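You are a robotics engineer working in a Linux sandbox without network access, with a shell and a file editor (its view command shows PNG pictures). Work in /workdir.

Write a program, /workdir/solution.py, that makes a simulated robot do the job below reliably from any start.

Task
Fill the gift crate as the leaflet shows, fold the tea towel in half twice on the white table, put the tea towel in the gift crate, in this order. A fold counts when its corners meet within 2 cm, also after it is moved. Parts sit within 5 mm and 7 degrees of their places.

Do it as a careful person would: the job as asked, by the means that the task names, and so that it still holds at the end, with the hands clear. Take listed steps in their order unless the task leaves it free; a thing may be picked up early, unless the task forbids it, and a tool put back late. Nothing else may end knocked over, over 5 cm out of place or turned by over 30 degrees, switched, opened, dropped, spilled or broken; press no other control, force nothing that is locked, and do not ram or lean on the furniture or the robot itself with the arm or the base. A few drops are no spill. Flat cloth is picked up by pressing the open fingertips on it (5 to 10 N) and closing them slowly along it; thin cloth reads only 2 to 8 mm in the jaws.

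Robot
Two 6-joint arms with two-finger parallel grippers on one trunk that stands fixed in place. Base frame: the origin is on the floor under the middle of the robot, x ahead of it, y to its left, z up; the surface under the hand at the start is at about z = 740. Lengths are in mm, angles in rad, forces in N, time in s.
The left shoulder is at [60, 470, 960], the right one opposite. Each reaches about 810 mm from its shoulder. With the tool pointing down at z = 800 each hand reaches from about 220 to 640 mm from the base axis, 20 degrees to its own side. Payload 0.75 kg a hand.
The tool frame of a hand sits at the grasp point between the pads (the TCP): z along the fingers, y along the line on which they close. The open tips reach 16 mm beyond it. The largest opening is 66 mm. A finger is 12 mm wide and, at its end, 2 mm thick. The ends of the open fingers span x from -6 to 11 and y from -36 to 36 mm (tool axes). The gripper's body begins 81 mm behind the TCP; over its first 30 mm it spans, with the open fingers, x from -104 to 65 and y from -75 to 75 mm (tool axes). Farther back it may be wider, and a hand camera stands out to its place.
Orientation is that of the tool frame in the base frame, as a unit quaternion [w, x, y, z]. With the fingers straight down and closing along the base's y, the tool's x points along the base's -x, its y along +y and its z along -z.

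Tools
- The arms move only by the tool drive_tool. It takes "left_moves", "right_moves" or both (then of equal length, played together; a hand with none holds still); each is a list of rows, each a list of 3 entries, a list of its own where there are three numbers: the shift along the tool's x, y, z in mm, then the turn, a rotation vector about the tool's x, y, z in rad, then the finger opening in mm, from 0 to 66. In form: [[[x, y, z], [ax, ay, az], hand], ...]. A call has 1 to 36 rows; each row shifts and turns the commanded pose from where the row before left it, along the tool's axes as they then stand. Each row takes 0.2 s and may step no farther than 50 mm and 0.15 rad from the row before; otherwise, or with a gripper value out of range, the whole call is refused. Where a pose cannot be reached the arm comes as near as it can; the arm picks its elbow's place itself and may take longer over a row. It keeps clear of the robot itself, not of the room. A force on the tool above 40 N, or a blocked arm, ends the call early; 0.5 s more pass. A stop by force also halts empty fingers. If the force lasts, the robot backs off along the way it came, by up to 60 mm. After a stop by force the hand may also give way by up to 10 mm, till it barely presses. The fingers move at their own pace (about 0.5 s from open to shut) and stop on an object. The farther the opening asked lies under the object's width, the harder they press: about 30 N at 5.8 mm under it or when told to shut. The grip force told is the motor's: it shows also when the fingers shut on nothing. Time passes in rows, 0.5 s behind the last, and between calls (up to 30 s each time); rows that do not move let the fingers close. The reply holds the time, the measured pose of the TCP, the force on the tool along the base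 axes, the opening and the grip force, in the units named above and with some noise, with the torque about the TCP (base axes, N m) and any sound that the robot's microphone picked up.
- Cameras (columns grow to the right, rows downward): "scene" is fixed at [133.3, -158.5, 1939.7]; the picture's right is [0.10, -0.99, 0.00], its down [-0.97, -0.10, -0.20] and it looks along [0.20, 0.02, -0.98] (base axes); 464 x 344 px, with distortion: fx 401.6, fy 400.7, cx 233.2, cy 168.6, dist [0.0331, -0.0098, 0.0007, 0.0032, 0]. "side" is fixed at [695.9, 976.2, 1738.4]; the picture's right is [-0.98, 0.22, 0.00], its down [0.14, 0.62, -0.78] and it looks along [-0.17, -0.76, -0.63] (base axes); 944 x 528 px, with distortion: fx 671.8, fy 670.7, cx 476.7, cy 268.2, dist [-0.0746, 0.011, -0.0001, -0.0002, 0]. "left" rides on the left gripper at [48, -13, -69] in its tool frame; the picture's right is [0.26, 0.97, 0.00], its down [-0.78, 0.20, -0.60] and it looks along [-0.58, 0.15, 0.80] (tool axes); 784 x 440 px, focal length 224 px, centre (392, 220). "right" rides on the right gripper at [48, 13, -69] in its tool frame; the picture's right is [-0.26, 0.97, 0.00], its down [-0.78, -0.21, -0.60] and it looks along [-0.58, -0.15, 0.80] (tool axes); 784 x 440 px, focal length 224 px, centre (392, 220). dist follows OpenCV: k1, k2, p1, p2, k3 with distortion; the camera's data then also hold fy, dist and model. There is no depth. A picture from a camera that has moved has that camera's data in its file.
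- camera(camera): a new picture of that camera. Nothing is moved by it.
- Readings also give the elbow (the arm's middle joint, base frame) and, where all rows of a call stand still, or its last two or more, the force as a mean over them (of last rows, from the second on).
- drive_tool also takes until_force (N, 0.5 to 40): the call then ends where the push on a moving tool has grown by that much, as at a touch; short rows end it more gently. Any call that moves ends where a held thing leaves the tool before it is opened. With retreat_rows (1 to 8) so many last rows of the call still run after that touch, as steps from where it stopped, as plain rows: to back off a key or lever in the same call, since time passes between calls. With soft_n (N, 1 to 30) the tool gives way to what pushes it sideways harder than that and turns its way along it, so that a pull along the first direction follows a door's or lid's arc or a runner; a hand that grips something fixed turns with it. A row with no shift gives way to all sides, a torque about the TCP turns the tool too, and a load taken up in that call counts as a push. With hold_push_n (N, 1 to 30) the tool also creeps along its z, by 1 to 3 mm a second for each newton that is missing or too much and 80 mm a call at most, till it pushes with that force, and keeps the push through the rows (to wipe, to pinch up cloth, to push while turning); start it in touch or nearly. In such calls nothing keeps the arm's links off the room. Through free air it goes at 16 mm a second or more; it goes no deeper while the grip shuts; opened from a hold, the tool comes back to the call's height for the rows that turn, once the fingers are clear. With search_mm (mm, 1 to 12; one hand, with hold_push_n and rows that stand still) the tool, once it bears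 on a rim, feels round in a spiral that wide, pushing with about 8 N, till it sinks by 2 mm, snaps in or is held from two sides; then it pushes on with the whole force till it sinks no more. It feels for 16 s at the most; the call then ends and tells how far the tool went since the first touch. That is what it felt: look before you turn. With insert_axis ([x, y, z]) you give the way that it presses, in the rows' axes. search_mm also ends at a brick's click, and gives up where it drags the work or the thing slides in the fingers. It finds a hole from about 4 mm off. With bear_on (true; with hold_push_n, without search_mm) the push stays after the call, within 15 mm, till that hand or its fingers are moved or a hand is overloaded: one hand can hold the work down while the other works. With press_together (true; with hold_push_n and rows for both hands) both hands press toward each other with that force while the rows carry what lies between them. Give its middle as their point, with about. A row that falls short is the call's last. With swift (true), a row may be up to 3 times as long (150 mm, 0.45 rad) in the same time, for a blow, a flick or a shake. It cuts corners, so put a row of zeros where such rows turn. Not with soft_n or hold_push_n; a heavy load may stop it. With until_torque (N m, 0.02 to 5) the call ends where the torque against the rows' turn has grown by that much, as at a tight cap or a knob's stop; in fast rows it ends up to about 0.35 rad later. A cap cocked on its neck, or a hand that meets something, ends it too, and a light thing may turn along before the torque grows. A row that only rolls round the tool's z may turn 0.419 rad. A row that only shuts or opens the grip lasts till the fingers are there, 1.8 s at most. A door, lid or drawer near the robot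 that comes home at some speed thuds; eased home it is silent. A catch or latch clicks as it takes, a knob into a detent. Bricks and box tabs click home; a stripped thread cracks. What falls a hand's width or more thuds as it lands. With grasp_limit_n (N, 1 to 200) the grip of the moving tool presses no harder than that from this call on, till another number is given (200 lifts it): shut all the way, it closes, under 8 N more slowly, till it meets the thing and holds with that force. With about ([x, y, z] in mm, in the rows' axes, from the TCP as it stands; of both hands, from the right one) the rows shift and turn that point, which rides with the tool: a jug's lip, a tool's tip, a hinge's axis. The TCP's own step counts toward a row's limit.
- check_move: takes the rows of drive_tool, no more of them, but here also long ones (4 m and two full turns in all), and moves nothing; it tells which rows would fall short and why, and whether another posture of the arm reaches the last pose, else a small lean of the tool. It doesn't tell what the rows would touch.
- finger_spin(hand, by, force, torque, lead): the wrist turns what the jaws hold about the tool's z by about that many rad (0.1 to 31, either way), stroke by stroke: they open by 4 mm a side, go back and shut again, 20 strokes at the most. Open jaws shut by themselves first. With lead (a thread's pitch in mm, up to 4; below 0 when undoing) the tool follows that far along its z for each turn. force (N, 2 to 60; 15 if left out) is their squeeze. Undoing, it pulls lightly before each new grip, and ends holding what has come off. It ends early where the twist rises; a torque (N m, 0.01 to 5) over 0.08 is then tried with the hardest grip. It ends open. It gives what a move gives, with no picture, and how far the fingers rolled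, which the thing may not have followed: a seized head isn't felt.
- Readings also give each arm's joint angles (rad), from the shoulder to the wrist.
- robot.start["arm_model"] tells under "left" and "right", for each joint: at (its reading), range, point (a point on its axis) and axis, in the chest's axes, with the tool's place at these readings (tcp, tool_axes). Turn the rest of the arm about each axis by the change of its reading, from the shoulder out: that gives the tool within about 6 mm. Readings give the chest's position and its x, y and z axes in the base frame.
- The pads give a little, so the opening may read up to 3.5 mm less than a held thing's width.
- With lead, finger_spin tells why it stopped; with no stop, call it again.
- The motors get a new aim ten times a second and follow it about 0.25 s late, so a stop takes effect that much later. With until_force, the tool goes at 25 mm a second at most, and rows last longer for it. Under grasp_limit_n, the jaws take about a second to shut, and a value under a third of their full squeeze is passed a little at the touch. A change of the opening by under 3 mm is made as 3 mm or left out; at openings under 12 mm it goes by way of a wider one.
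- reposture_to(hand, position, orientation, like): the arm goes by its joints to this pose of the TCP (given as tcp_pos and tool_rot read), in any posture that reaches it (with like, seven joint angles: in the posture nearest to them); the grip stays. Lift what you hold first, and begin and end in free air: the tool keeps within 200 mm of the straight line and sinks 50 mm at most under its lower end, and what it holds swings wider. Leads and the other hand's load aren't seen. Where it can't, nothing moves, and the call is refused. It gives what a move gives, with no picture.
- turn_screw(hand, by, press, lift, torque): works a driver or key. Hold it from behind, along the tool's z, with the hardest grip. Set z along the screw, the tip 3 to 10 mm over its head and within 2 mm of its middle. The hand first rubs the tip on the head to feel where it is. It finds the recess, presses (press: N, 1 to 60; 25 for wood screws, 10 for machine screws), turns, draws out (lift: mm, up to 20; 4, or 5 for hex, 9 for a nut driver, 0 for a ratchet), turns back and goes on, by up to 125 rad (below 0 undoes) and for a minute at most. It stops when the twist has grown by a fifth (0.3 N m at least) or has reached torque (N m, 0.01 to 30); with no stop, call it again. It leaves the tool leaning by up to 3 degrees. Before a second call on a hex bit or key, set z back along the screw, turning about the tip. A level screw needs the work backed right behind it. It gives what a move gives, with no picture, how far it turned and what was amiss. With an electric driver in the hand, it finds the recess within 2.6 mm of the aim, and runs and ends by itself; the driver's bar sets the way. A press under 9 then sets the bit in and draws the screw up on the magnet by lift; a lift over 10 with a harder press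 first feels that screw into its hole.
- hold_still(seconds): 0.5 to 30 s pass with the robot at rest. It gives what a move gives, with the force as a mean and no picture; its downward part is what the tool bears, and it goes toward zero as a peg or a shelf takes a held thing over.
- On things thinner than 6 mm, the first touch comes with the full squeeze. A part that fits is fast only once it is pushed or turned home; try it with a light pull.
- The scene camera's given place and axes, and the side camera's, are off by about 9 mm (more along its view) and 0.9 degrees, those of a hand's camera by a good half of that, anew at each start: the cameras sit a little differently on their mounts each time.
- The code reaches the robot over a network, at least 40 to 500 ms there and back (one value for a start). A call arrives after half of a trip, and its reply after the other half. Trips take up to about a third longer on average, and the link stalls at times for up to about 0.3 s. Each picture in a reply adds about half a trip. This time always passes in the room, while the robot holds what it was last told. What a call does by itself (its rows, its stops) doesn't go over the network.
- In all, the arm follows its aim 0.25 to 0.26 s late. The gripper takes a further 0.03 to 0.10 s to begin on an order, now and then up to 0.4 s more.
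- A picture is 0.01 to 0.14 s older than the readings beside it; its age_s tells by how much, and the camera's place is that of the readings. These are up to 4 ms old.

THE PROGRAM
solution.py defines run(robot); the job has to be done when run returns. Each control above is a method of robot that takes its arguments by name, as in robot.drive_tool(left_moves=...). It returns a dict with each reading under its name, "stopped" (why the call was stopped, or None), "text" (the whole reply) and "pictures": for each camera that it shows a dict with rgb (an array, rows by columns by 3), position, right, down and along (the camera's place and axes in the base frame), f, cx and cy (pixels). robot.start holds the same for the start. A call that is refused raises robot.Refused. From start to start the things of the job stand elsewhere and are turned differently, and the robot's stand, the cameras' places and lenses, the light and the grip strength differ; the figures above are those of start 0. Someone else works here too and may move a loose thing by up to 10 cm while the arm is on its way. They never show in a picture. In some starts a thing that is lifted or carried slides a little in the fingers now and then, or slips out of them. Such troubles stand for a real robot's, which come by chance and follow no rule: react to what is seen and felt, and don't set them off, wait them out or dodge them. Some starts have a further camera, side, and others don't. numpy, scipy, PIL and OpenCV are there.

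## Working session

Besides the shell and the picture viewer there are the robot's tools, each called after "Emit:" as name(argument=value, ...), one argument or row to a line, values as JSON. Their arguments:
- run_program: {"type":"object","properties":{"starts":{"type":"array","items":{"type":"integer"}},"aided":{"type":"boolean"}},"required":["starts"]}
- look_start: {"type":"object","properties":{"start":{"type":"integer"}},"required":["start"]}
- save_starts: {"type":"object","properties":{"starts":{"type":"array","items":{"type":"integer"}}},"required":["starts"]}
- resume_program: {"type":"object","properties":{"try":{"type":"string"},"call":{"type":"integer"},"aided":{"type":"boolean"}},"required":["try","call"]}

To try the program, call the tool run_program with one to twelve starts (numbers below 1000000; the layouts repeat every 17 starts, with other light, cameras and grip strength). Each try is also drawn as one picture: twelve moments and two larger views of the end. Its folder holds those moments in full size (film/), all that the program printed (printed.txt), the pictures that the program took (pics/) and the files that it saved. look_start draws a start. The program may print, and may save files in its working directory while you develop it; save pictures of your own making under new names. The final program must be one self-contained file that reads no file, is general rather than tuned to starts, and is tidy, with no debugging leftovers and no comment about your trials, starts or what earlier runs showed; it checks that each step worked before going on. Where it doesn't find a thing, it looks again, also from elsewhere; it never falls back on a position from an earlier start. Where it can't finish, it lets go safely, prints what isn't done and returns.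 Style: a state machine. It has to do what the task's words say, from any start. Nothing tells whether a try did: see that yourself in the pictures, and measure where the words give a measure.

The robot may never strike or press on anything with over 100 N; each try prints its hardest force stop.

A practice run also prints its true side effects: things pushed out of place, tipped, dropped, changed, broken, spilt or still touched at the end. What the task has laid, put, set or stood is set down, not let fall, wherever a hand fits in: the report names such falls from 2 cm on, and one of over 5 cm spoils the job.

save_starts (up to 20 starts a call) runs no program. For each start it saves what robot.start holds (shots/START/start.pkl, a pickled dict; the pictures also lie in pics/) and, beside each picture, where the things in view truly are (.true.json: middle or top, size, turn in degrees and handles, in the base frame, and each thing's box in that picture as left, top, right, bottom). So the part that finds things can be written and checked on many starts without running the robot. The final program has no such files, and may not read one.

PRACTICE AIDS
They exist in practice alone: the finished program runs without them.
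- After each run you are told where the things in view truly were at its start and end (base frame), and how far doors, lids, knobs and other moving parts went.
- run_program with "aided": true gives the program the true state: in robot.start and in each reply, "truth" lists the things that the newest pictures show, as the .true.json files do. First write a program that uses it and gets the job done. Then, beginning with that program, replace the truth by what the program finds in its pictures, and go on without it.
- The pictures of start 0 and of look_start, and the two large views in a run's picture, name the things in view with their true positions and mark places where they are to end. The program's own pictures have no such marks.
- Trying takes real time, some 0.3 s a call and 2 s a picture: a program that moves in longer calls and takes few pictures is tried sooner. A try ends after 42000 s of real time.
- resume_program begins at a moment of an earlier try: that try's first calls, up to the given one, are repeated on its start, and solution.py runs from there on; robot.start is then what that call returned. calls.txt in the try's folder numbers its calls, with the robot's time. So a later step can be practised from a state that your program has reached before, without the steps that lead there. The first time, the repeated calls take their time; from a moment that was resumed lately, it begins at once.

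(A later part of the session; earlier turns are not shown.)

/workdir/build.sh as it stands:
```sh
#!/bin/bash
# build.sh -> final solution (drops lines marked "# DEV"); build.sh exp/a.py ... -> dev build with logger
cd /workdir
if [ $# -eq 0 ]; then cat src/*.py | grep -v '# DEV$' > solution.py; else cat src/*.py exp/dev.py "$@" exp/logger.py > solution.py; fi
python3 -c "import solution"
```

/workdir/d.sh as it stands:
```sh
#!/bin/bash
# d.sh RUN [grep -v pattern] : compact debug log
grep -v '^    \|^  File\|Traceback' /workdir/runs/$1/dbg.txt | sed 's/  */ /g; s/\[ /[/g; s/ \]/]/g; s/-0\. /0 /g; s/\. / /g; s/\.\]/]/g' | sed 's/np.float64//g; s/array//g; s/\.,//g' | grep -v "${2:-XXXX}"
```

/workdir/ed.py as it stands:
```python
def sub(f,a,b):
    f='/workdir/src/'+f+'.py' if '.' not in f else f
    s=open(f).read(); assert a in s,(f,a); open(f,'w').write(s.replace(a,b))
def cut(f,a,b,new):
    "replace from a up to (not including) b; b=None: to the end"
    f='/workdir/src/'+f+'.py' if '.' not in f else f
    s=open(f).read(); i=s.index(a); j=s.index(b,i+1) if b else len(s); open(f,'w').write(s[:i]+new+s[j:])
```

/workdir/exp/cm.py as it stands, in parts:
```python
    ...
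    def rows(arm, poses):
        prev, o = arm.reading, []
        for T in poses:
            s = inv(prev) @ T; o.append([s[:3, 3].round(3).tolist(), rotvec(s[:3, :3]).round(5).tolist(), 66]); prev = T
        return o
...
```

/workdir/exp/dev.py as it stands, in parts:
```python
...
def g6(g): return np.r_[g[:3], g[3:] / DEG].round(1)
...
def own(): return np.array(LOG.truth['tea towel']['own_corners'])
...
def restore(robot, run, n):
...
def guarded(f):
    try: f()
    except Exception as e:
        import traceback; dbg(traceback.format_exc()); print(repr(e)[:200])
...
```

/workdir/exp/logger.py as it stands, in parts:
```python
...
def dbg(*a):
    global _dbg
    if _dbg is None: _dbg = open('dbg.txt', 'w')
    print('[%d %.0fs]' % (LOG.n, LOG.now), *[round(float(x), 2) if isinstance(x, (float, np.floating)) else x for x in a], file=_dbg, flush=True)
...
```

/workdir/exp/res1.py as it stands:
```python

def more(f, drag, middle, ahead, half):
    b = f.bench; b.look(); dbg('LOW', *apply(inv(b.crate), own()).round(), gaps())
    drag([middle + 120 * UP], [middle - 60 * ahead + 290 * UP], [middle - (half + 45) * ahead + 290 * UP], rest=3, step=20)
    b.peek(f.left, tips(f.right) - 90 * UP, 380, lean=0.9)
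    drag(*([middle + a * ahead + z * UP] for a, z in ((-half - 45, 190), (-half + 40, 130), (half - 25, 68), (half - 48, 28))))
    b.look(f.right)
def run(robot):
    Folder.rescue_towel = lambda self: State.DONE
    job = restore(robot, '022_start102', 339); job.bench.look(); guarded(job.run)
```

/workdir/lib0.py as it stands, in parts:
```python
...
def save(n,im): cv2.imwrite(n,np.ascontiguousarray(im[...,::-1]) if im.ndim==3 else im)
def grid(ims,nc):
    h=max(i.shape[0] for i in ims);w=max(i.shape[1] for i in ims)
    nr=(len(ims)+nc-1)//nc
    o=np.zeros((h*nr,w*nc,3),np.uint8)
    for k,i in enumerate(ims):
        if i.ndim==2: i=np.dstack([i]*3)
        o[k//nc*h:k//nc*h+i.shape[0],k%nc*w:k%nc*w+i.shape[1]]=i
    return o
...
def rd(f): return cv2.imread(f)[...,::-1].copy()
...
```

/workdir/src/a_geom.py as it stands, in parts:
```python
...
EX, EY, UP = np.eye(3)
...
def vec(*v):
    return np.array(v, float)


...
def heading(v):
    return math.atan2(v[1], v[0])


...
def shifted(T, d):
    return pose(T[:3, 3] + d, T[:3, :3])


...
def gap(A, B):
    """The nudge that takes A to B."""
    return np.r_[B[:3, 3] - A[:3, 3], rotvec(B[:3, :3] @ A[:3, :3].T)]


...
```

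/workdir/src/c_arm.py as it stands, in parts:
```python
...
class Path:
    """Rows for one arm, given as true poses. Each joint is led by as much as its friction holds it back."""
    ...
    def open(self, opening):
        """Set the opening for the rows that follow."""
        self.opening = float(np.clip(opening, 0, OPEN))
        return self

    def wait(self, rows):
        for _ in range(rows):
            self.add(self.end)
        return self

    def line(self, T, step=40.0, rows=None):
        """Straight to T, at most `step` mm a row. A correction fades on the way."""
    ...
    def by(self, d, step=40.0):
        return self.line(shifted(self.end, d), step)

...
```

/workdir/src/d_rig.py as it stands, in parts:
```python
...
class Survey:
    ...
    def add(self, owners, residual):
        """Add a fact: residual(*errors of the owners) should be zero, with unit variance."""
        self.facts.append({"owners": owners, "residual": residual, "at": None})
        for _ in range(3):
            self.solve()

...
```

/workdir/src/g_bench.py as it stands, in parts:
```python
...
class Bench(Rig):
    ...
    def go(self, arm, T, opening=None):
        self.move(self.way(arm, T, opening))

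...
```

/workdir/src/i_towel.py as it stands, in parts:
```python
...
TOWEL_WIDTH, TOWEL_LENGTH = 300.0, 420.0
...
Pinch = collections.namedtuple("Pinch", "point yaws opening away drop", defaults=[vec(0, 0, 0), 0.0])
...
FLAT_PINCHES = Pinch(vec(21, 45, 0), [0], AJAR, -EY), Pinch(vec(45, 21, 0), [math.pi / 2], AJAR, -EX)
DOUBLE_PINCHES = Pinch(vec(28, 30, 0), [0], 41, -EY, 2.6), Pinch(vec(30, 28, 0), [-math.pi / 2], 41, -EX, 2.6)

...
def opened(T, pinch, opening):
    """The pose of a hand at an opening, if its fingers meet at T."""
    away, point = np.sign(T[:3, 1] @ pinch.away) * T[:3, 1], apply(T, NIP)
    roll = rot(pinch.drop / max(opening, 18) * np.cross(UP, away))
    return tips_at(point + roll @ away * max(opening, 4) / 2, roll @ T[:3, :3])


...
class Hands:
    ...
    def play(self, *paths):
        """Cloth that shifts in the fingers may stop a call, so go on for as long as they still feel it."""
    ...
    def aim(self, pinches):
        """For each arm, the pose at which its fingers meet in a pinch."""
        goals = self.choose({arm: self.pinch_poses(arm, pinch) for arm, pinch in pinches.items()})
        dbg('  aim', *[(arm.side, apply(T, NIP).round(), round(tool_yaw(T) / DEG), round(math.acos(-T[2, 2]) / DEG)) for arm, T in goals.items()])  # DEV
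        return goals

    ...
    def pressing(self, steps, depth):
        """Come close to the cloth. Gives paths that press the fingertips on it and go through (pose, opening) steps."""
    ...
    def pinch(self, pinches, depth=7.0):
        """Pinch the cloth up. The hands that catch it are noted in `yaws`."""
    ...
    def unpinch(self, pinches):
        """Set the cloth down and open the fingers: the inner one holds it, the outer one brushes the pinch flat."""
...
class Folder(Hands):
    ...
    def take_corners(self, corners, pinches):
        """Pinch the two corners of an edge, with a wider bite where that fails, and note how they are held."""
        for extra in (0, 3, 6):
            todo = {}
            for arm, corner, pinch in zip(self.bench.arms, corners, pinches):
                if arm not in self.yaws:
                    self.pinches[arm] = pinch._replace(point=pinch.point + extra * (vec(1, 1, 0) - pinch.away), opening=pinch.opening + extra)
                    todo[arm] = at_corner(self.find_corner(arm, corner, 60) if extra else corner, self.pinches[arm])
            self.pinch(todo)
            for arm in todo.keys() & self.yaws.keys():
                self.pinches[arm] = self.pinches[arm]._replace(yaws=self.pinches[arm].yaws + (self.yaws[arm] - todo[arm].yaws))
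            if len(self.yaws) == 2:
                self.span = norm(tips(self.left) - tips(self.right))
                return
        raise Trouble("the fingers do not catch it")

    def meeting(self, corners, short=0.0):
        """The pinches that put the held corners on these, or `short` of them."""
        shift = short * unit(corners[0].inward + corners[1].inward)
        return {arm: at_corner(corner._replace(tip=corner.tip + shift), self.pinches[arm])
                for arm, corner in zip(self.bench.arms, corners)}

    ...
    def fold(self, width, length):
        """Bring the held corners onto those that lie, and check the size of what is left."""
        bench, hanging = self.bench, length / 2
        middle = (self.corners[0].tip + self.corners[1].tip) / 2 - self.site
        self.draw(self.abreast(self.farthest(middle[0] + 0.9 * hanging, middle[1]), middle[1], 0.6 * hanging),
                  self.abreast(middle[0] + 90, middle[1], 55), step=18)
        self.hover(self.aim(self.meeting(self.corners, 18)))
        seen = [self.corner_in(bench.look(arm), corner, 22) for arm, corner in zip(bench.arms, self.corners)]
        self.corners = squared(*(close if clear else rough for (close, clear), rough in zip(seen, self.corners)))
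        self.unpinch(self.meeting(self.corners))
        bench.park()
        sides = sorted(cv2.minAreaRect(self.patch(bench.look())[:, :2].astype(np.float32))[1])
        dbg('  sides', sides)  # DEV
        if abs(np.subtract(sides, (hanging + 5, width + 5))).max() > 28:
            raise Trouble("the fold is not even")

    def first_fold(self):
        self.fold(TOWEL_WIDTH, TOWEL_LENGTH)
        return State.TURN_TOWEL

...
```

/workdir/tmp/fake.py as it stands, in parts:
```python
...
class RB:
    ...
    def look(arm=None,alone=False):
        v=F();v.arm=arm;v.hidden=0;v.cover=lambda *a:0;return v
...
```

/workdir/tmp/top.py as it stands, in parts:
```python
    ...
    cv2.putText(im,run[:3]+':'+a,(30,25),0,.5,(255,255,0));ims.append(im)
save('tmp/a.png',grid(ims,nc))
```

Emit:
resume_program(
  try="022_start102",
  call=339,
  aided=true,
)

```text
start 102: the program ran to its end; ended at 820 s after 160 calls; force stops 6, the hardest at 62 N; side effects: none; picture: runs/032_start102/film.png
truly, at the start (base frame, mm): gift crate middle [435.0, -477.0, 760.0], turned 89.0 degrees; crate divider middle [405.0, 265.0, 767.0], turned -156.0 degrees; rhubarb sauce jar middle [480.0, -222.0, 768.0], turned 139.0 degrees; chia jam jar middle [489.0, -75.0, 768.0], turned 174.0 degrees; maple syrup jar middle [676.0, -356.0, 768.0], turned -68.0 degrees; chutney jar middle [568.0, -186.0, 768.0], turned 53.0 degrees; jam spoon middle [516.0, 164.0, 804.0], turned -68.0 degrees; syrup dipper middle [537.0, 112.0, 800.0], turned -68.0 degrees; tea towel middle [377.0, 31.0, 761.0], its own corners [[489.0, 39.0, 741.0], [388.0, 41.0, 741.0], [265.0, -34.0, 741.0], [336.0, 56.0, 791.0]], 18% lying open; white table top [530.0, -100.0, 740.0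], turned 90.0 degrees; gift crate top [465.0, -477.0, 746.0], turned -91.0 degrees; slotted block middle [405.0, 265.0, 749.0], turned -66.0 degrees
truly, at the end (base frame, mm): gift crate middle [434.0, -483.0, 760.0], turned 90.0 degrees; crate divider middle [366.0, -484.0, 767.0], turned 90.0 degrees; rhubarb sauce jar middle [334.0, -550.0, 774.0], turned 112.0 degrees; chia jam jar middle [333.0, -496.0, 774.0], turned -5.0 degrees; maple syrup jar middle [335.0, -441.0, 774.0], turned 143.0 degrees; chutney jar middle [335.0, -385.0, 774.0], turned -21.0 degrees; jam spoon middle [347.0, -590.0, 798.0], turned 90.0 degrees; syrup dipper middle [318.0, -590.0, 795.0], turned -138.0 degrees; tea towel middle [319.0, 23.0, 745.0], its own corners [[248.0, -136.0, 741.0], [229.0, 150.0, 743.0], [259.0, 162.0, 748.0], [228.0, -100.0, 743.0]], 44% lying open; white table top [530.0, -100.0, 740.0], turned 90.0 degrees; gift crate top [464.0, -483.0, 746.0], turned -90.0 degrees; slotted block middle [405.0, 265.0, 749.0], turned -65.0 degrees; spoon holder middle [527.0, 139.0, 760.0], turned -69.0 degrees
truly, parts that move: light switch rocker turns from -7 (shut) to 7 (open) degrees: 7 at the start, 7 to 7 on the way, 7 at the end
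began 05:50:20
ended 06:06:05 real 945 cpu 8 sim 819.6
```

```bash
cd /workdir; R=$(ls runs | tail -1); echo $R; ./d.sh $R ' off \|aim\|film\|lifted\|opened\|route' | tail -n +7 | cut -c1-170
```

```text
032_start102
[21 654s] STOP stopped in row 9 (left hand): the force on the tool passed its limit at 51 N (the readings are from after the stop); the commanded pose is now the measured
[22 655s] pressed (0.0, ([1 24 1]), 0) (2.4, ([5 -19 6]), 3) [260 -97 741] [278 186 741] [272 180 742] [273 -101 759]
[27 660s] HELD [743 743 831 841] 0.0 2.0
[35 669s] FOLDED [242 -98 750] [281 195 743] [273 188 743] [249 -101 758] [11, 10, 295, 290, 287, 298]
[36 669s] TRIAL 32 43 15 2.0 top-low L [-8 -7] R [7 -3]
[41 678s] STOP stopped in row 9 (left hand): the force on the tool passed its limit at 58 N (the readings are from after the stop); the commanded pose is now the measured
[42 680s] pressed (0.0, ([0 19 2]), -1) (2.2, ([-0 -20 1]), 0) [245 -98 757] [279 189 741] [270 181 742] [259 -91 769]
[47 685s] HELD [742 742 843 854] 0.0 2.2
[55 694s] FOLDED [237 -110 743] [275 185 742] [266 178 743] [244 -96 754] [19, 11, 297, 275, 289, 282]
[56 694s] TRIAL 42 53 7 2.6 top-low L [-9 -7] R [7 14]
[61 702s] STOP stopped in row 9 (left hand): the force on the tool passed its limit at 44 N (the readings are from after the stop); the commanded pose is now the measured
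[62 704s] pressed (2.2, ([1 29 2]), 0) (2.0, ([0 -28 1]), 0) [238 -104 753] [282 176 760] [278 175 765] [248 -97 767]
[67 709s] HELD [843 850 841 854] 2.2 2.0
[75 719s] FOLDED [238 -113 741] [263 174 743] [259 177 745] [240 -94 743] [19, 5, 288, 271, 290, 268]
[76 719s] TRIAL 42 53 15 2.0 top-low L [-4 3] R [2 19]
[81 728s] STOP stopped in row 9 (left hand): the force on the tool passed its limit at 54 N (the readings are from after the stop); the commanded pose is now the measured
[82 729s] pressed (2.4, ([2 26 1]), 0) (2.0, ([0 -23 2]), -2) [236 -106 746] [271 174 754] [258 169 770] [243 -97 757]
[87 734s] HELD [840 855 837 843] 2.4 2.2
[95 743s] FOLDED [234 -113 742] [260 159 741] [254 173 745] [232 -88 743] [25, 15, 273, 261, 286, 248]
[96 743s] TRIAL 48 36 15 0 top-low L [-6 14] R [-2 25]
[107 757s] pressed (2.2, ([8 4 2]), 31) (2.6, ([2 -2 1]), 23) [241 -80 748] [267 139 747] [288 157 741] [236 -65 757]
[112 761s] HELD [741 812 828 836] 2.0 2.4
[120 770s] FOLDED [233 -113 741] [239 160 741] [247 172 741] [233 -92 747] [21, 14, 273, 264, 285, 252]
[121 770s] TRIAL 32 43 15 2.0 top-low L [8 12] R [0 21]
[126 779s] STOP stopped in row 9 (left hand): the force on the tool passed its limit at 62 N (the readings are from after the stop); the commanded pose is now the measure
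[127 781s] pressed (2.0, ([1 18 2]), 1) (2.6, ([0 -19 1]), 0) [236 -113 754] [245 165 756] [261 169 760] [234 -99 759]
[132 785s] HELD [839 843 838 844] 2.0 2.6
[140 794s] FOLDED [243 -115 758] [237 159 746] [259 170 754] [231 -96 761] [22, 25, 274, 267, 285, 255]
[141 794s] TRIAL 42 53 7 2.6 top-low L [22 11] R [-12 19]
[146 803s] STOP stopped in row 10 (left hand): the force on the tool passed its limit at 46 N (the readings are from after the stop); the commanded pose is now the measur
[147 805s] pressed (2.2, ([-1 23 2]), 0) (2.8, ([-4 -23 2]), -2) [252 -113 762] [226 151 742] [249 171 752] [227 -93 764]
[152 810s] HELD [745 837 847 849] 2.2 2.8
[160 820s] FOLDED [248 -136 741] [229 150 743] [259 162 748] [228 -100 743] [41, 32, 286, 263, 298, 250]
```

```bash
cd /workdir; python3 - <<'E'
from lib0 import *
import glob
ims=[]
for ns in ((23,24,31,32,34,35),(43,44,51,52,54,55),(63,64,71,72,74,75),(83,84,91,92,94,95),(128,129,136,137,139,140)):
    for n in ns:
        f=glob.glob('runs/032_start102/im/%03d_*.png'%n)[0];im=rd(f)[30:300,230:560];im=np.clip(im*min(2,200/np.percentile(im,90)),0,255).astype(np.uint8).copy();cv2.putText(im,f.split('/')[-1][:-4],(3,15),0,.5,(255,255,0),1);ims.append(im)
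save('tmp/a.png',grid(ims,6))
E
```

```text
Traceback (most recent call last):
  File "<stdin>", line 6, in <module>
IndexError: list index out of range
```

View /workdir/tmp/a.png

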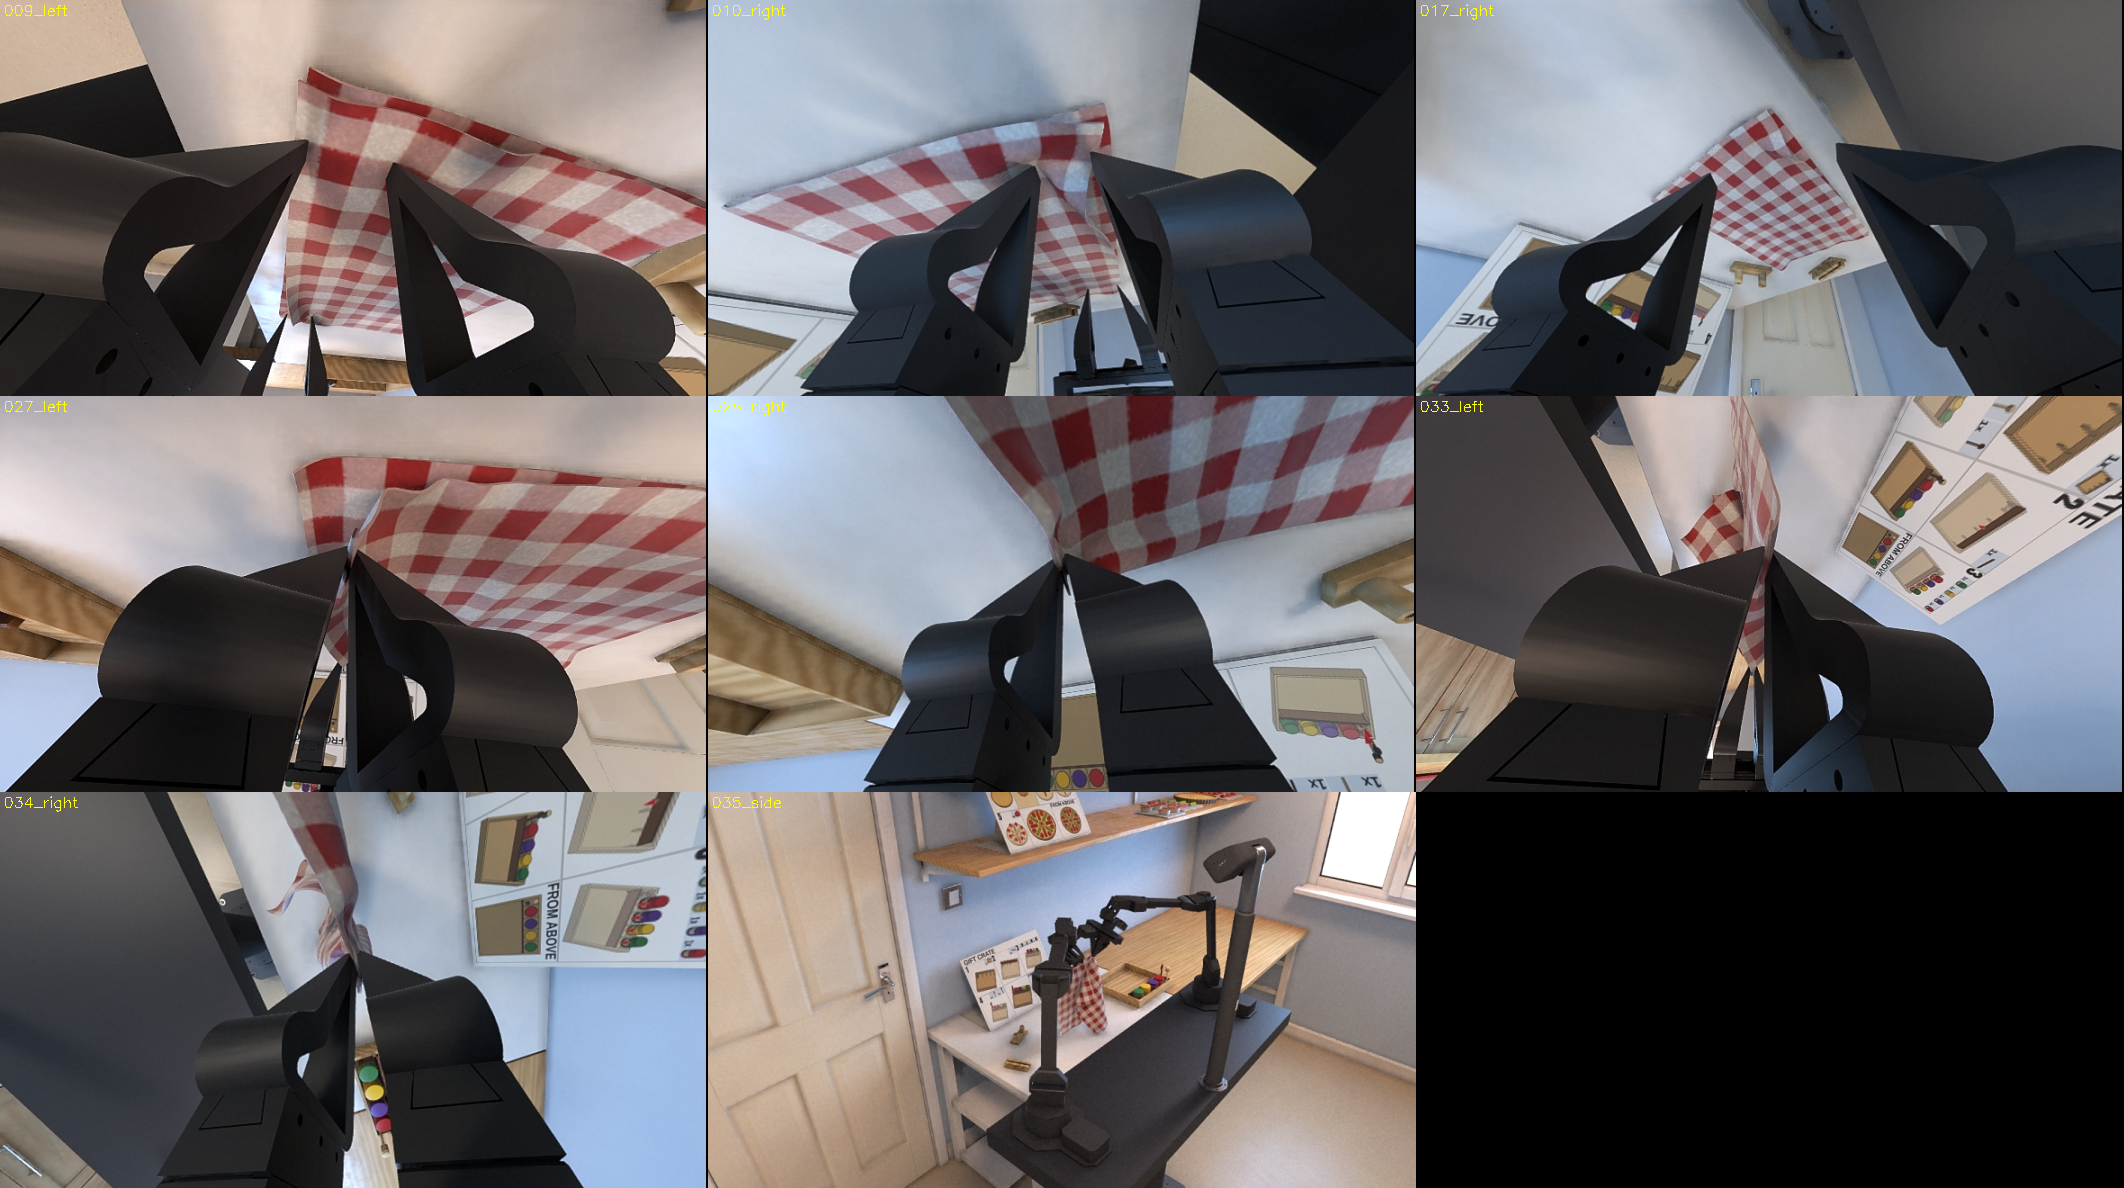

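```bash
cd /workdir && cat > tmp/tipv.py <<'E'
"tipv.py run ncols lo-hi ... : crops round the fingertips"
import sys;sys.path.insert(0,'/workdir')
from lib0 import *
ims=[]
for a in sys.argv[3:]:
    lo,hi=map(int,a.split('-'))
    for f in sorted(glob.glob('runs/%s/im/*t.png'%sys.argv[1])):
        n=f.split('/')[-1]
        if lo<=int(n.split('_')[0])<=hi:
            im=rd(f)[40:280,245:545];im=np.clip(im*min(2,200/np.percentile(im,90)),0,255).astype(np.uint8).copy();cv2.putText(im,n[:-4],(3,15),0,.5,(255,255,0),1);ims.append(im)
save('tmp/a.png',grid(ims,int(sys.argv[2])))
E
python3 tmp/tipv.py 032_start102 6 22-95 97-120 && echo ok
```

```text
ok
```

View /workdir/tmp/a.png

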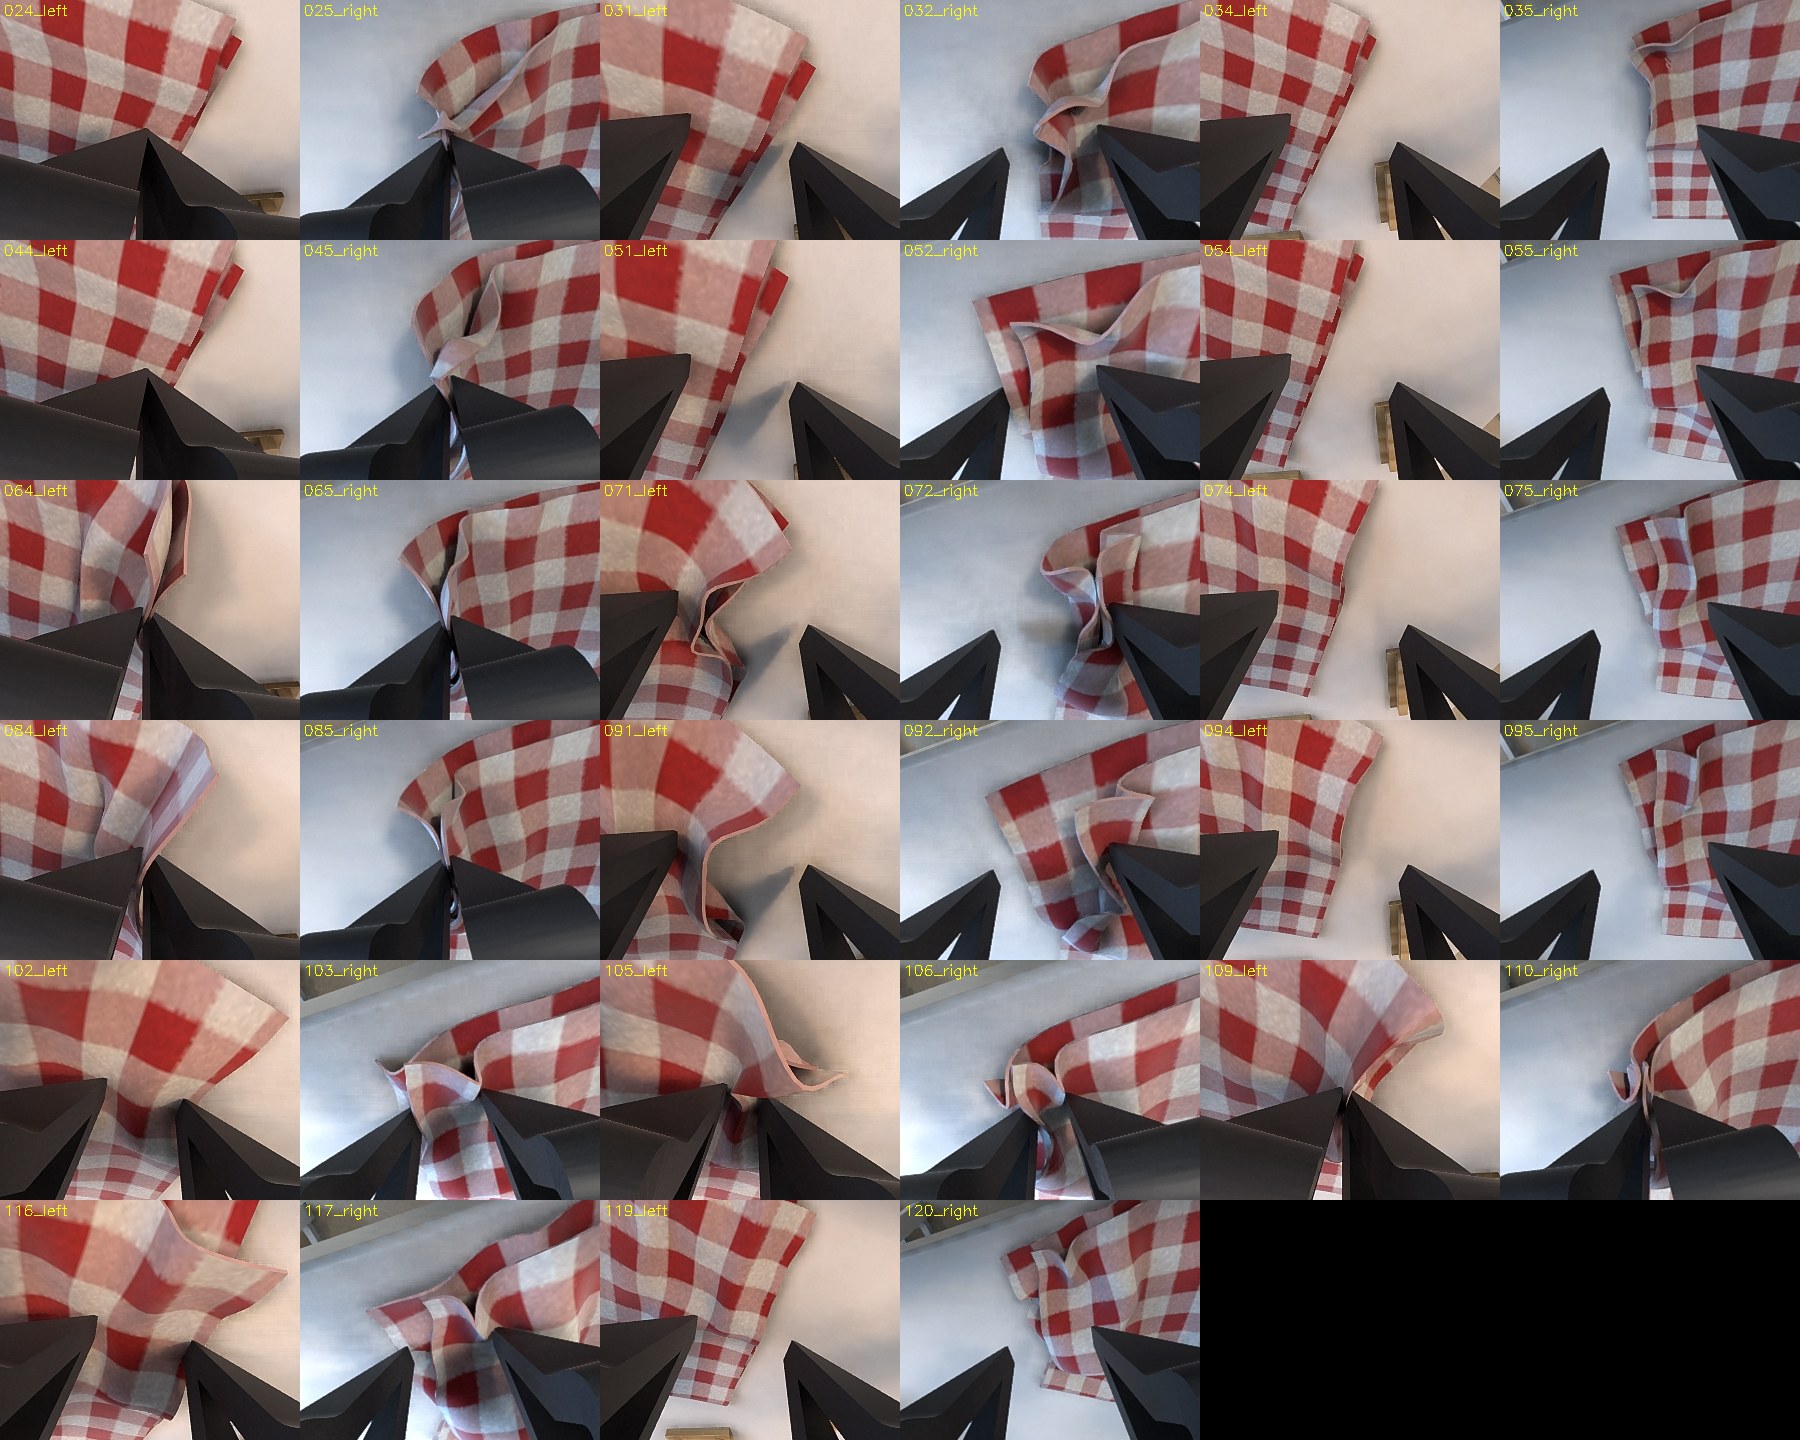

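```bash
cd /workdir && grep -h pressed runs/023_start102/dbg.txt runs/025_start102/dbg.txt | sed 's/  */ /g;s/array//g' | cut -c1-200; cat > exp/q2.py <<'E'

def straddle(f, arm, edge, away, bite, depth, drop, share, step, out=9):
    b = f.bench; W = bite + out
    P = Pinch(edge - bite * away, [heading(away) + math.pi / 2 * (1 if away[1] < 0 else -1)], W, away, drop); T = f.aim({arm: P})[arm]
    steps = {arm: [(shifted(opened(T, P, o), share * (W - max(o, 4)) * away), o) for o in (*np.arange(W, 13, -step), 0)]}
    b.go(arm, shifted(steps[arm][0][0], 40 * UP), W)
    (p,) = f.pressing(steps, depth)
    try:
        if step < 6:
            h = copy.copy(p); k = len(p.rows) - 4; h.rows, p.rows = p.rows[:k], p.rows[k:]; f.play(h); b.look(arm)
        f.play(p.wait(1))
    except Trouble: f.play(Path(arm).open(0).wait(1))
    b.look(arm); I = [0, 3] if away[1] < 0 else [1, 2]
    a = (arm.width, g6(gap(steps[arm][-1][0], arm.pose))[:3].round(), round(arm.force[2]), *(own()[I] + (3, -2, 0) - edge))
    b.run(Path(arm).line(shifted(T, 25 * UP), 12).by(45 * UP - 15 * away, 25).wait(2)); b.look(arm); h = own()[I, 2] - 740
    b.run(Path(arm).line(shifted(T, 25 * UP), 25).line(shifted(T, 1 * UP), 12).open(W).add(shifted(T, 1 * UP + 12 * away)).by(40 * UP, 14)); b.look(arm)
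    dbg('RES', *a, '| held', h, arm.width, '| after', *(own()[I] + (3, -2, 0) - edge))
def trials(job):
    f, b = job.folder, job.bench
    f.first_fold()
    for t in ((36, 3, 2.6, 0.5, 20), (36, 3, 2.0, 0, 4), (36, 4, 2.0, 1, 4), (36, 3, 2.0, 0, 14), (46, 3, 2.0, 0.5, 4), (36, 7, 1.0, 0.5, 4)):
        for s in (-1, 1):
            C = own() + (3, -2, 0); I = [0, 3] if s < 0 else [1, 2]; dbg('TRIAL', 'RL'[s > 0], t, 'top-low', (C[I[1]] - C[I[0]])[:2] * (1, s))
            straddle(f, f.left, vec(C[I, 0].max() + 28, s * (s * C[I, 1]).max(), 740), s * EY, *t)
def run(robot):
    job = restore(robot, '022_start102', 339); job.bench.look(); guarded(lambda: trials(job))
E
./build.sh exp/q2.py
```

```text
[8 636s] pressed (39.2, ([-3., -4., 2.]), 11) (33.4, ([-4., 2., 1.]), 6) [264. -99. 741.] [270. 189. 744.] [260. 182. 746.] [244. -90. 743.]
[32 666s] pressed (3.0, ([-1., 0., 0.]), 2) (3.2, ([ 5., -3., -0.]), 2) [266. -67. 741.] [270. 187. 744.] [260. 176. 741.] [250. -72. 761.]
[68 720s] pressed (54.2, ([4., 1., 1.]), 0) (44.0, ([-1., 2., 1.]), -1) [310. 91. 748.] [276. 62. 742.] [291. 106. 745.] [301. 103. 745.]
[87 746s] pressed (3.6, ([-4., 0., -0.]), 4) [329. 78. 756.] [285. 68. 741.] [331. 96. 753.] [331. 100. 751.]
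[8 637s] pressed (37.8, ([-2., -5., 2.]), 12) (33.6, ([-4., 3., 1.]), 6) [265. -99. 741.] [268. 190. 745.] [263. 183. 743.] [245. -91. 743.]
[23 662s] pressed (2.8, ([ 0., -2., 1.]), 3) (4.4, ([ 3., -1., -1.]), 4) [275. -72. 741.] [263. 183. 744.] [257. 175. 742.] [263. -69. 756.]
[50 710s] pressed (43.8, ([4., 0., 2.]), 2) (44.4, ([1., 2., 1.]), -1) [327. 58. 743.] [293. 63. 741.] [313. 99. 743.] [306. 68. 751.]
[62 728s] pressed (3.4, ([1., 0., 0.]), 1) [329. 64. 744.] [298. 67. 741.] [321. 102. 743.] [316. 81. 744.]
[87 790s] pressed (8.0, ([ 2., -3., 3.]), 14) [366. 14. 743.] [353. 42. 741.] [344. -17. 741.] [367. 24. 741.]
[96 810s] pressed (8.4, ([ 3., -6., 3.]), 16) [368. 15. 743.] [354. 43. 741.] [344. -19. 741.] [369. 24. 741.]
```

Emit:
resume_program(
  try="022_start102",
  call=339,
  aided=true,
)

```text
start 102: the program ran to its end; ended at 812 s after 139 calls; force stops 0; side effects: none; picture: runs/033_start102/film.png
truly, at the start (base frame, mm): gift crate middle [435.0, -477.0, 760.0], turned 89.0 degrees; crate divider middle [405.0, 265.0, 767.0], turned -156.0 degrees; rhubarb sauce jar middle [480.0, -222.0, 768.0], turned 139.0 degrees; chia jam jar middle [489.0, -75.0, 768.0], turned 174.0 degrees; maple syrup jar middle [676.0, -356.0, 768.0], turned -68.0 degrees; chutney jar middle [568.0, -186.0, 768.0], turned 53.0 degrees; jam spoon middle [516.0, 164.0, 804.0], turned -68.0 degrees; syrup dipper middle [537.0, 112.0, 800.0], turned -68.0 degrees; tea towel middle [377.0, 31.0, 761.0], its own corners [[489.0, 39.0, 741.0], [388.0, 41.0, 741.0], [265.0, -34.0, 741.0], [336.0, 56.0, 791.0]], 18% lying open; white table top [530.0, -100.0, 740.0], turned 90.0 degrees; gift crate top [465.0, -477.0, 746.0],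 turned -91.0 degrees; slotted block middle [405.0, 265.0, 749.0], turned -66.0 degrees
truly, at the end (base frame, mm): gift crate middle [434.0, -483.0, 760.0], turned 90.0 degrees; crate divider middle [366.0, -484.0, 767.0], turned 90.0 degrees; rhubarb sauce jar middle [334.0, -550.0, 774.0], turned 112.0 degrees; chia jam jar middle [333.0, -496.0, 774.0], turned -5.0 degrees; maple syrup jar middle [335.0, -441.0, 774.0], turned 143.0 degrees; chutney jar middle [335.0, -385.0, 774.0], turned -21.0 degrees; jam spoon middle [347.0, -590.0, 798.0], turned 90.0 degrees; syrup dipper middle [318.0, -590.0, 795.0], turned -138.0 degrees; tea towel middle [300.0, 52.0, 746.0], its own corners [[206.0, -28.0, 736.0], [212.0, 178.0, 743.0], [197.0, 129.0, 745.0], [216.0, 42.0, 762.0]], 39% lying open; white table top [530.0, -100.0, 740.0], turned 90.0 degrees; gift crate top [464.0, -483.0, 746.0], turned -90.0 degrees; slotted block middle [405.0, 265.0, 749.0], turned -65.0 degrees; spoon holder middle [527.0, 139.0, 760.0], turned -69.0 degrees
truly, parts that move: light switch rocker turns from -7 (shut) to 7 (open) degrees: 7 at the start, 7 to 7 on the way, 7 at the end
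began 06:12:00
ended 06:26:14 real 854 cpu 6 sim 811.6
```

```bash
cd /workdir; R=$(ls runs | tail -1); echo $R; ./d.sh $R ' off \|aim\|film\|lifted\|opened\|route' | tail -n +5 | cut -c1-170; python3 tmp/tipv.py $R 7 15-400 && echo drawn
```

```text
033_start102
[15 642s] sides [211.39486694335938, 305.83782958984375]
[15 642s] TRIAL R (36, 3, 2.6, 0.5, 20) top-low [3 1]
[24 656s] RES 2.0 [0 1 0] 4 [-24 6 1] [-18 5 2] | held [1 71] 44.6 | after [-28 -2 1] [-19 -1 2]
[24 656s] TRIAL L (36, 3, 2.6, 0.5, 20) top-low [-9 -13]
[33 669s] RES 2.4 [2 -2 0] 3 [-15 -9 28] [-31 -1 12] | held [90 84] 44.8 | after [-26 15 3] [-38 1 1]
[33 669s] TRIAL R (36, 3, 2.0, 0, 4) top-low [8 1]
[44 683s] RES 3.2 [2 -1 -0] 1 [-29 22 1] [-23 25 3] | held [69 73] 44.8 | after [-36 9 1] [-32 9 1]
[44 683s] TRIAL L (36, 3, 2.0, 0, 4) top-low [-11 -13]
[55 697s] RES 5.6 [3 2 0] 10 [-20 -27 25] [-35 -30 17] | held [95 89] 44.8 | after [-35 1 9] [-45 -9 6]
[55 697s] TRIAL R (36, 4, 2.0, 1, 4) top-low [4 1]
[66 713s] RES 8.6 [6 3 -0] 5 [-22 -13 2] [-18 -13 3] | held [21 72] 45.2 | after [-42 32 7] [-25 32 37]
[66 713s] TRIAL L (36, 4, 2.0, 1, 4) top-low [-11 -17]
[77 728s] RES 8.6 [1 -6 1] 5 [-15 -12 24] [-33 -12 15] | held [88 79] 44.6 | after [-30 -6 10] [-37 -29 19]
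[77 728s] TRIAL R (36, 3, 2.0, 0, 14) top-low [20 -38]
[86 740s] RES 6.0 [-2 -3 2] 3 [-40 24 31] [-7 52 16] | held [93 68] 45.2 | after [-52 8 14] [-28 72 17]
[86 740s] TRIAL L (36, 3, 2.0, 0, 14) top-low [-17 -28]
[95 752s] RES 3.0 [2 0 0] 11 [-20 -18 14] [-42 -39 8] | held [87 74] 45.6 | after [-30 -3 9] [-46 -38 7]
[95 752s] TRIAL R (46, 3, 2.0, 0.5, 4) top-low [24 -66]
[106 767s] RES 7.0 [3 0 2] 2 [-27 -21 1] [-25 42 14] | held [72 69] 55.2 | after [-35 -9 1] [-32 77 21]
[106 767s] TRIAL L (46, 3, 2.0, 0.5, 4) top-low [-7 -26]
[117 783s] RES 3.2 [4 0 0] 2 [-11 -5 16] [-28 -18 27] | held [87 95] 54.4 | after [-18 12 1] [-41 -23 10]
[117 783s] TRIAL R (36, 7, 1.0, 0.5, 4) top-low [-1 -97]
[128 797s] RES 0.0 [4 1 2] 7 [-46 0 3] [-39 71 24] | held [1 19] 44.6 | after [-49 -18 0] [-40 60 20]
[128 797s] TRIAL L (36, 7, 1.0, 0.5, 4) top-low [-14 -34]
[139 812s] RES 8.0 [1 -5 1] 8 [-20 -9 25] [-38 -41 2] | held [94 53] 44.4 | after [-30 9 3] [-45 -40 5]
drawn
```

View /workdir/tmp/a.png

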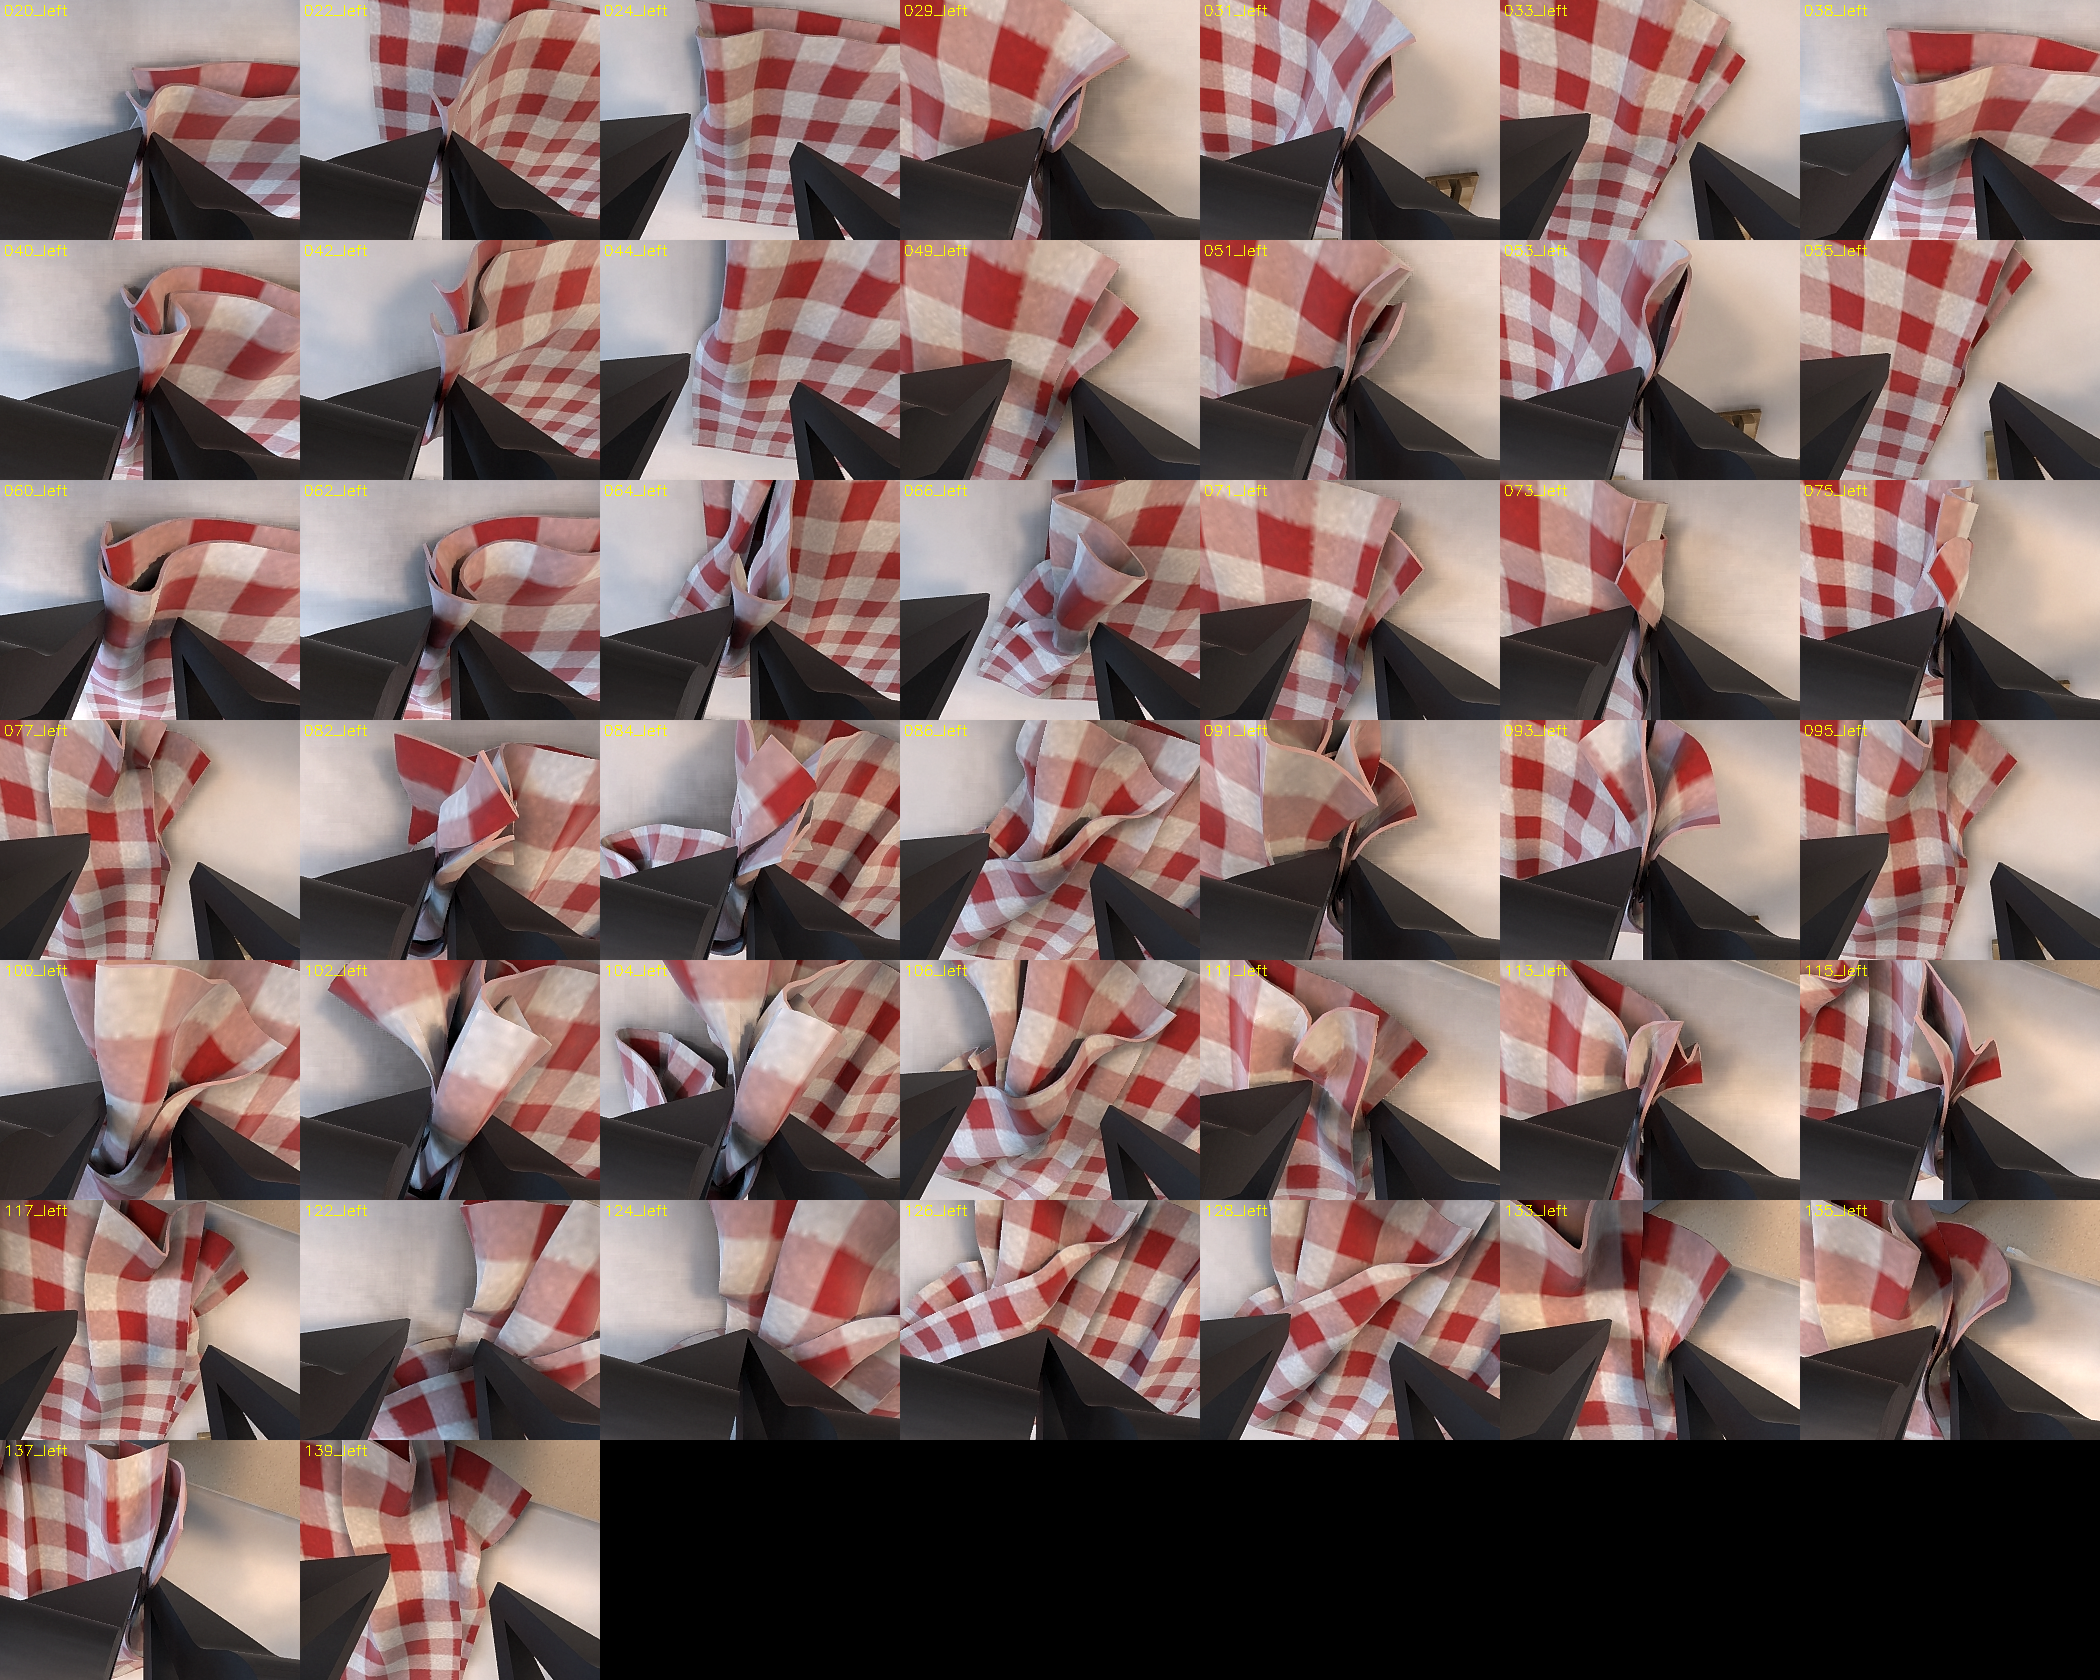

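```bash
cd /workdir && python3 - <<'E'
from ed import *
T='i_towel'
sub(T,"Pinch(vec(28, 30, 0), [0], 41, -EY, 2.6), Pinch(vec(30, 28, 0), [-math.pi / 2], 41, -EX, 2.6)","Pinch(vec(28, 38, 0), [0], 47, -EY, 2.1), Pinch(vec(36, 28, 0), [-math.pi / 2], 45, -EX, 2.1)")
sub(T,"self.pinch(todo)","self.pinch(todo, 5 if pinches is DOUBLE_PINCHES else 7)")
sub(T,"self.unpinch(self.meeting(self.corners))","self.unpinch(self.meeting(self.corners, -6 * (width < TOWEL_WIDTH)))")
E
./build.sh exp/res1.py
```

```text
(no output)
```

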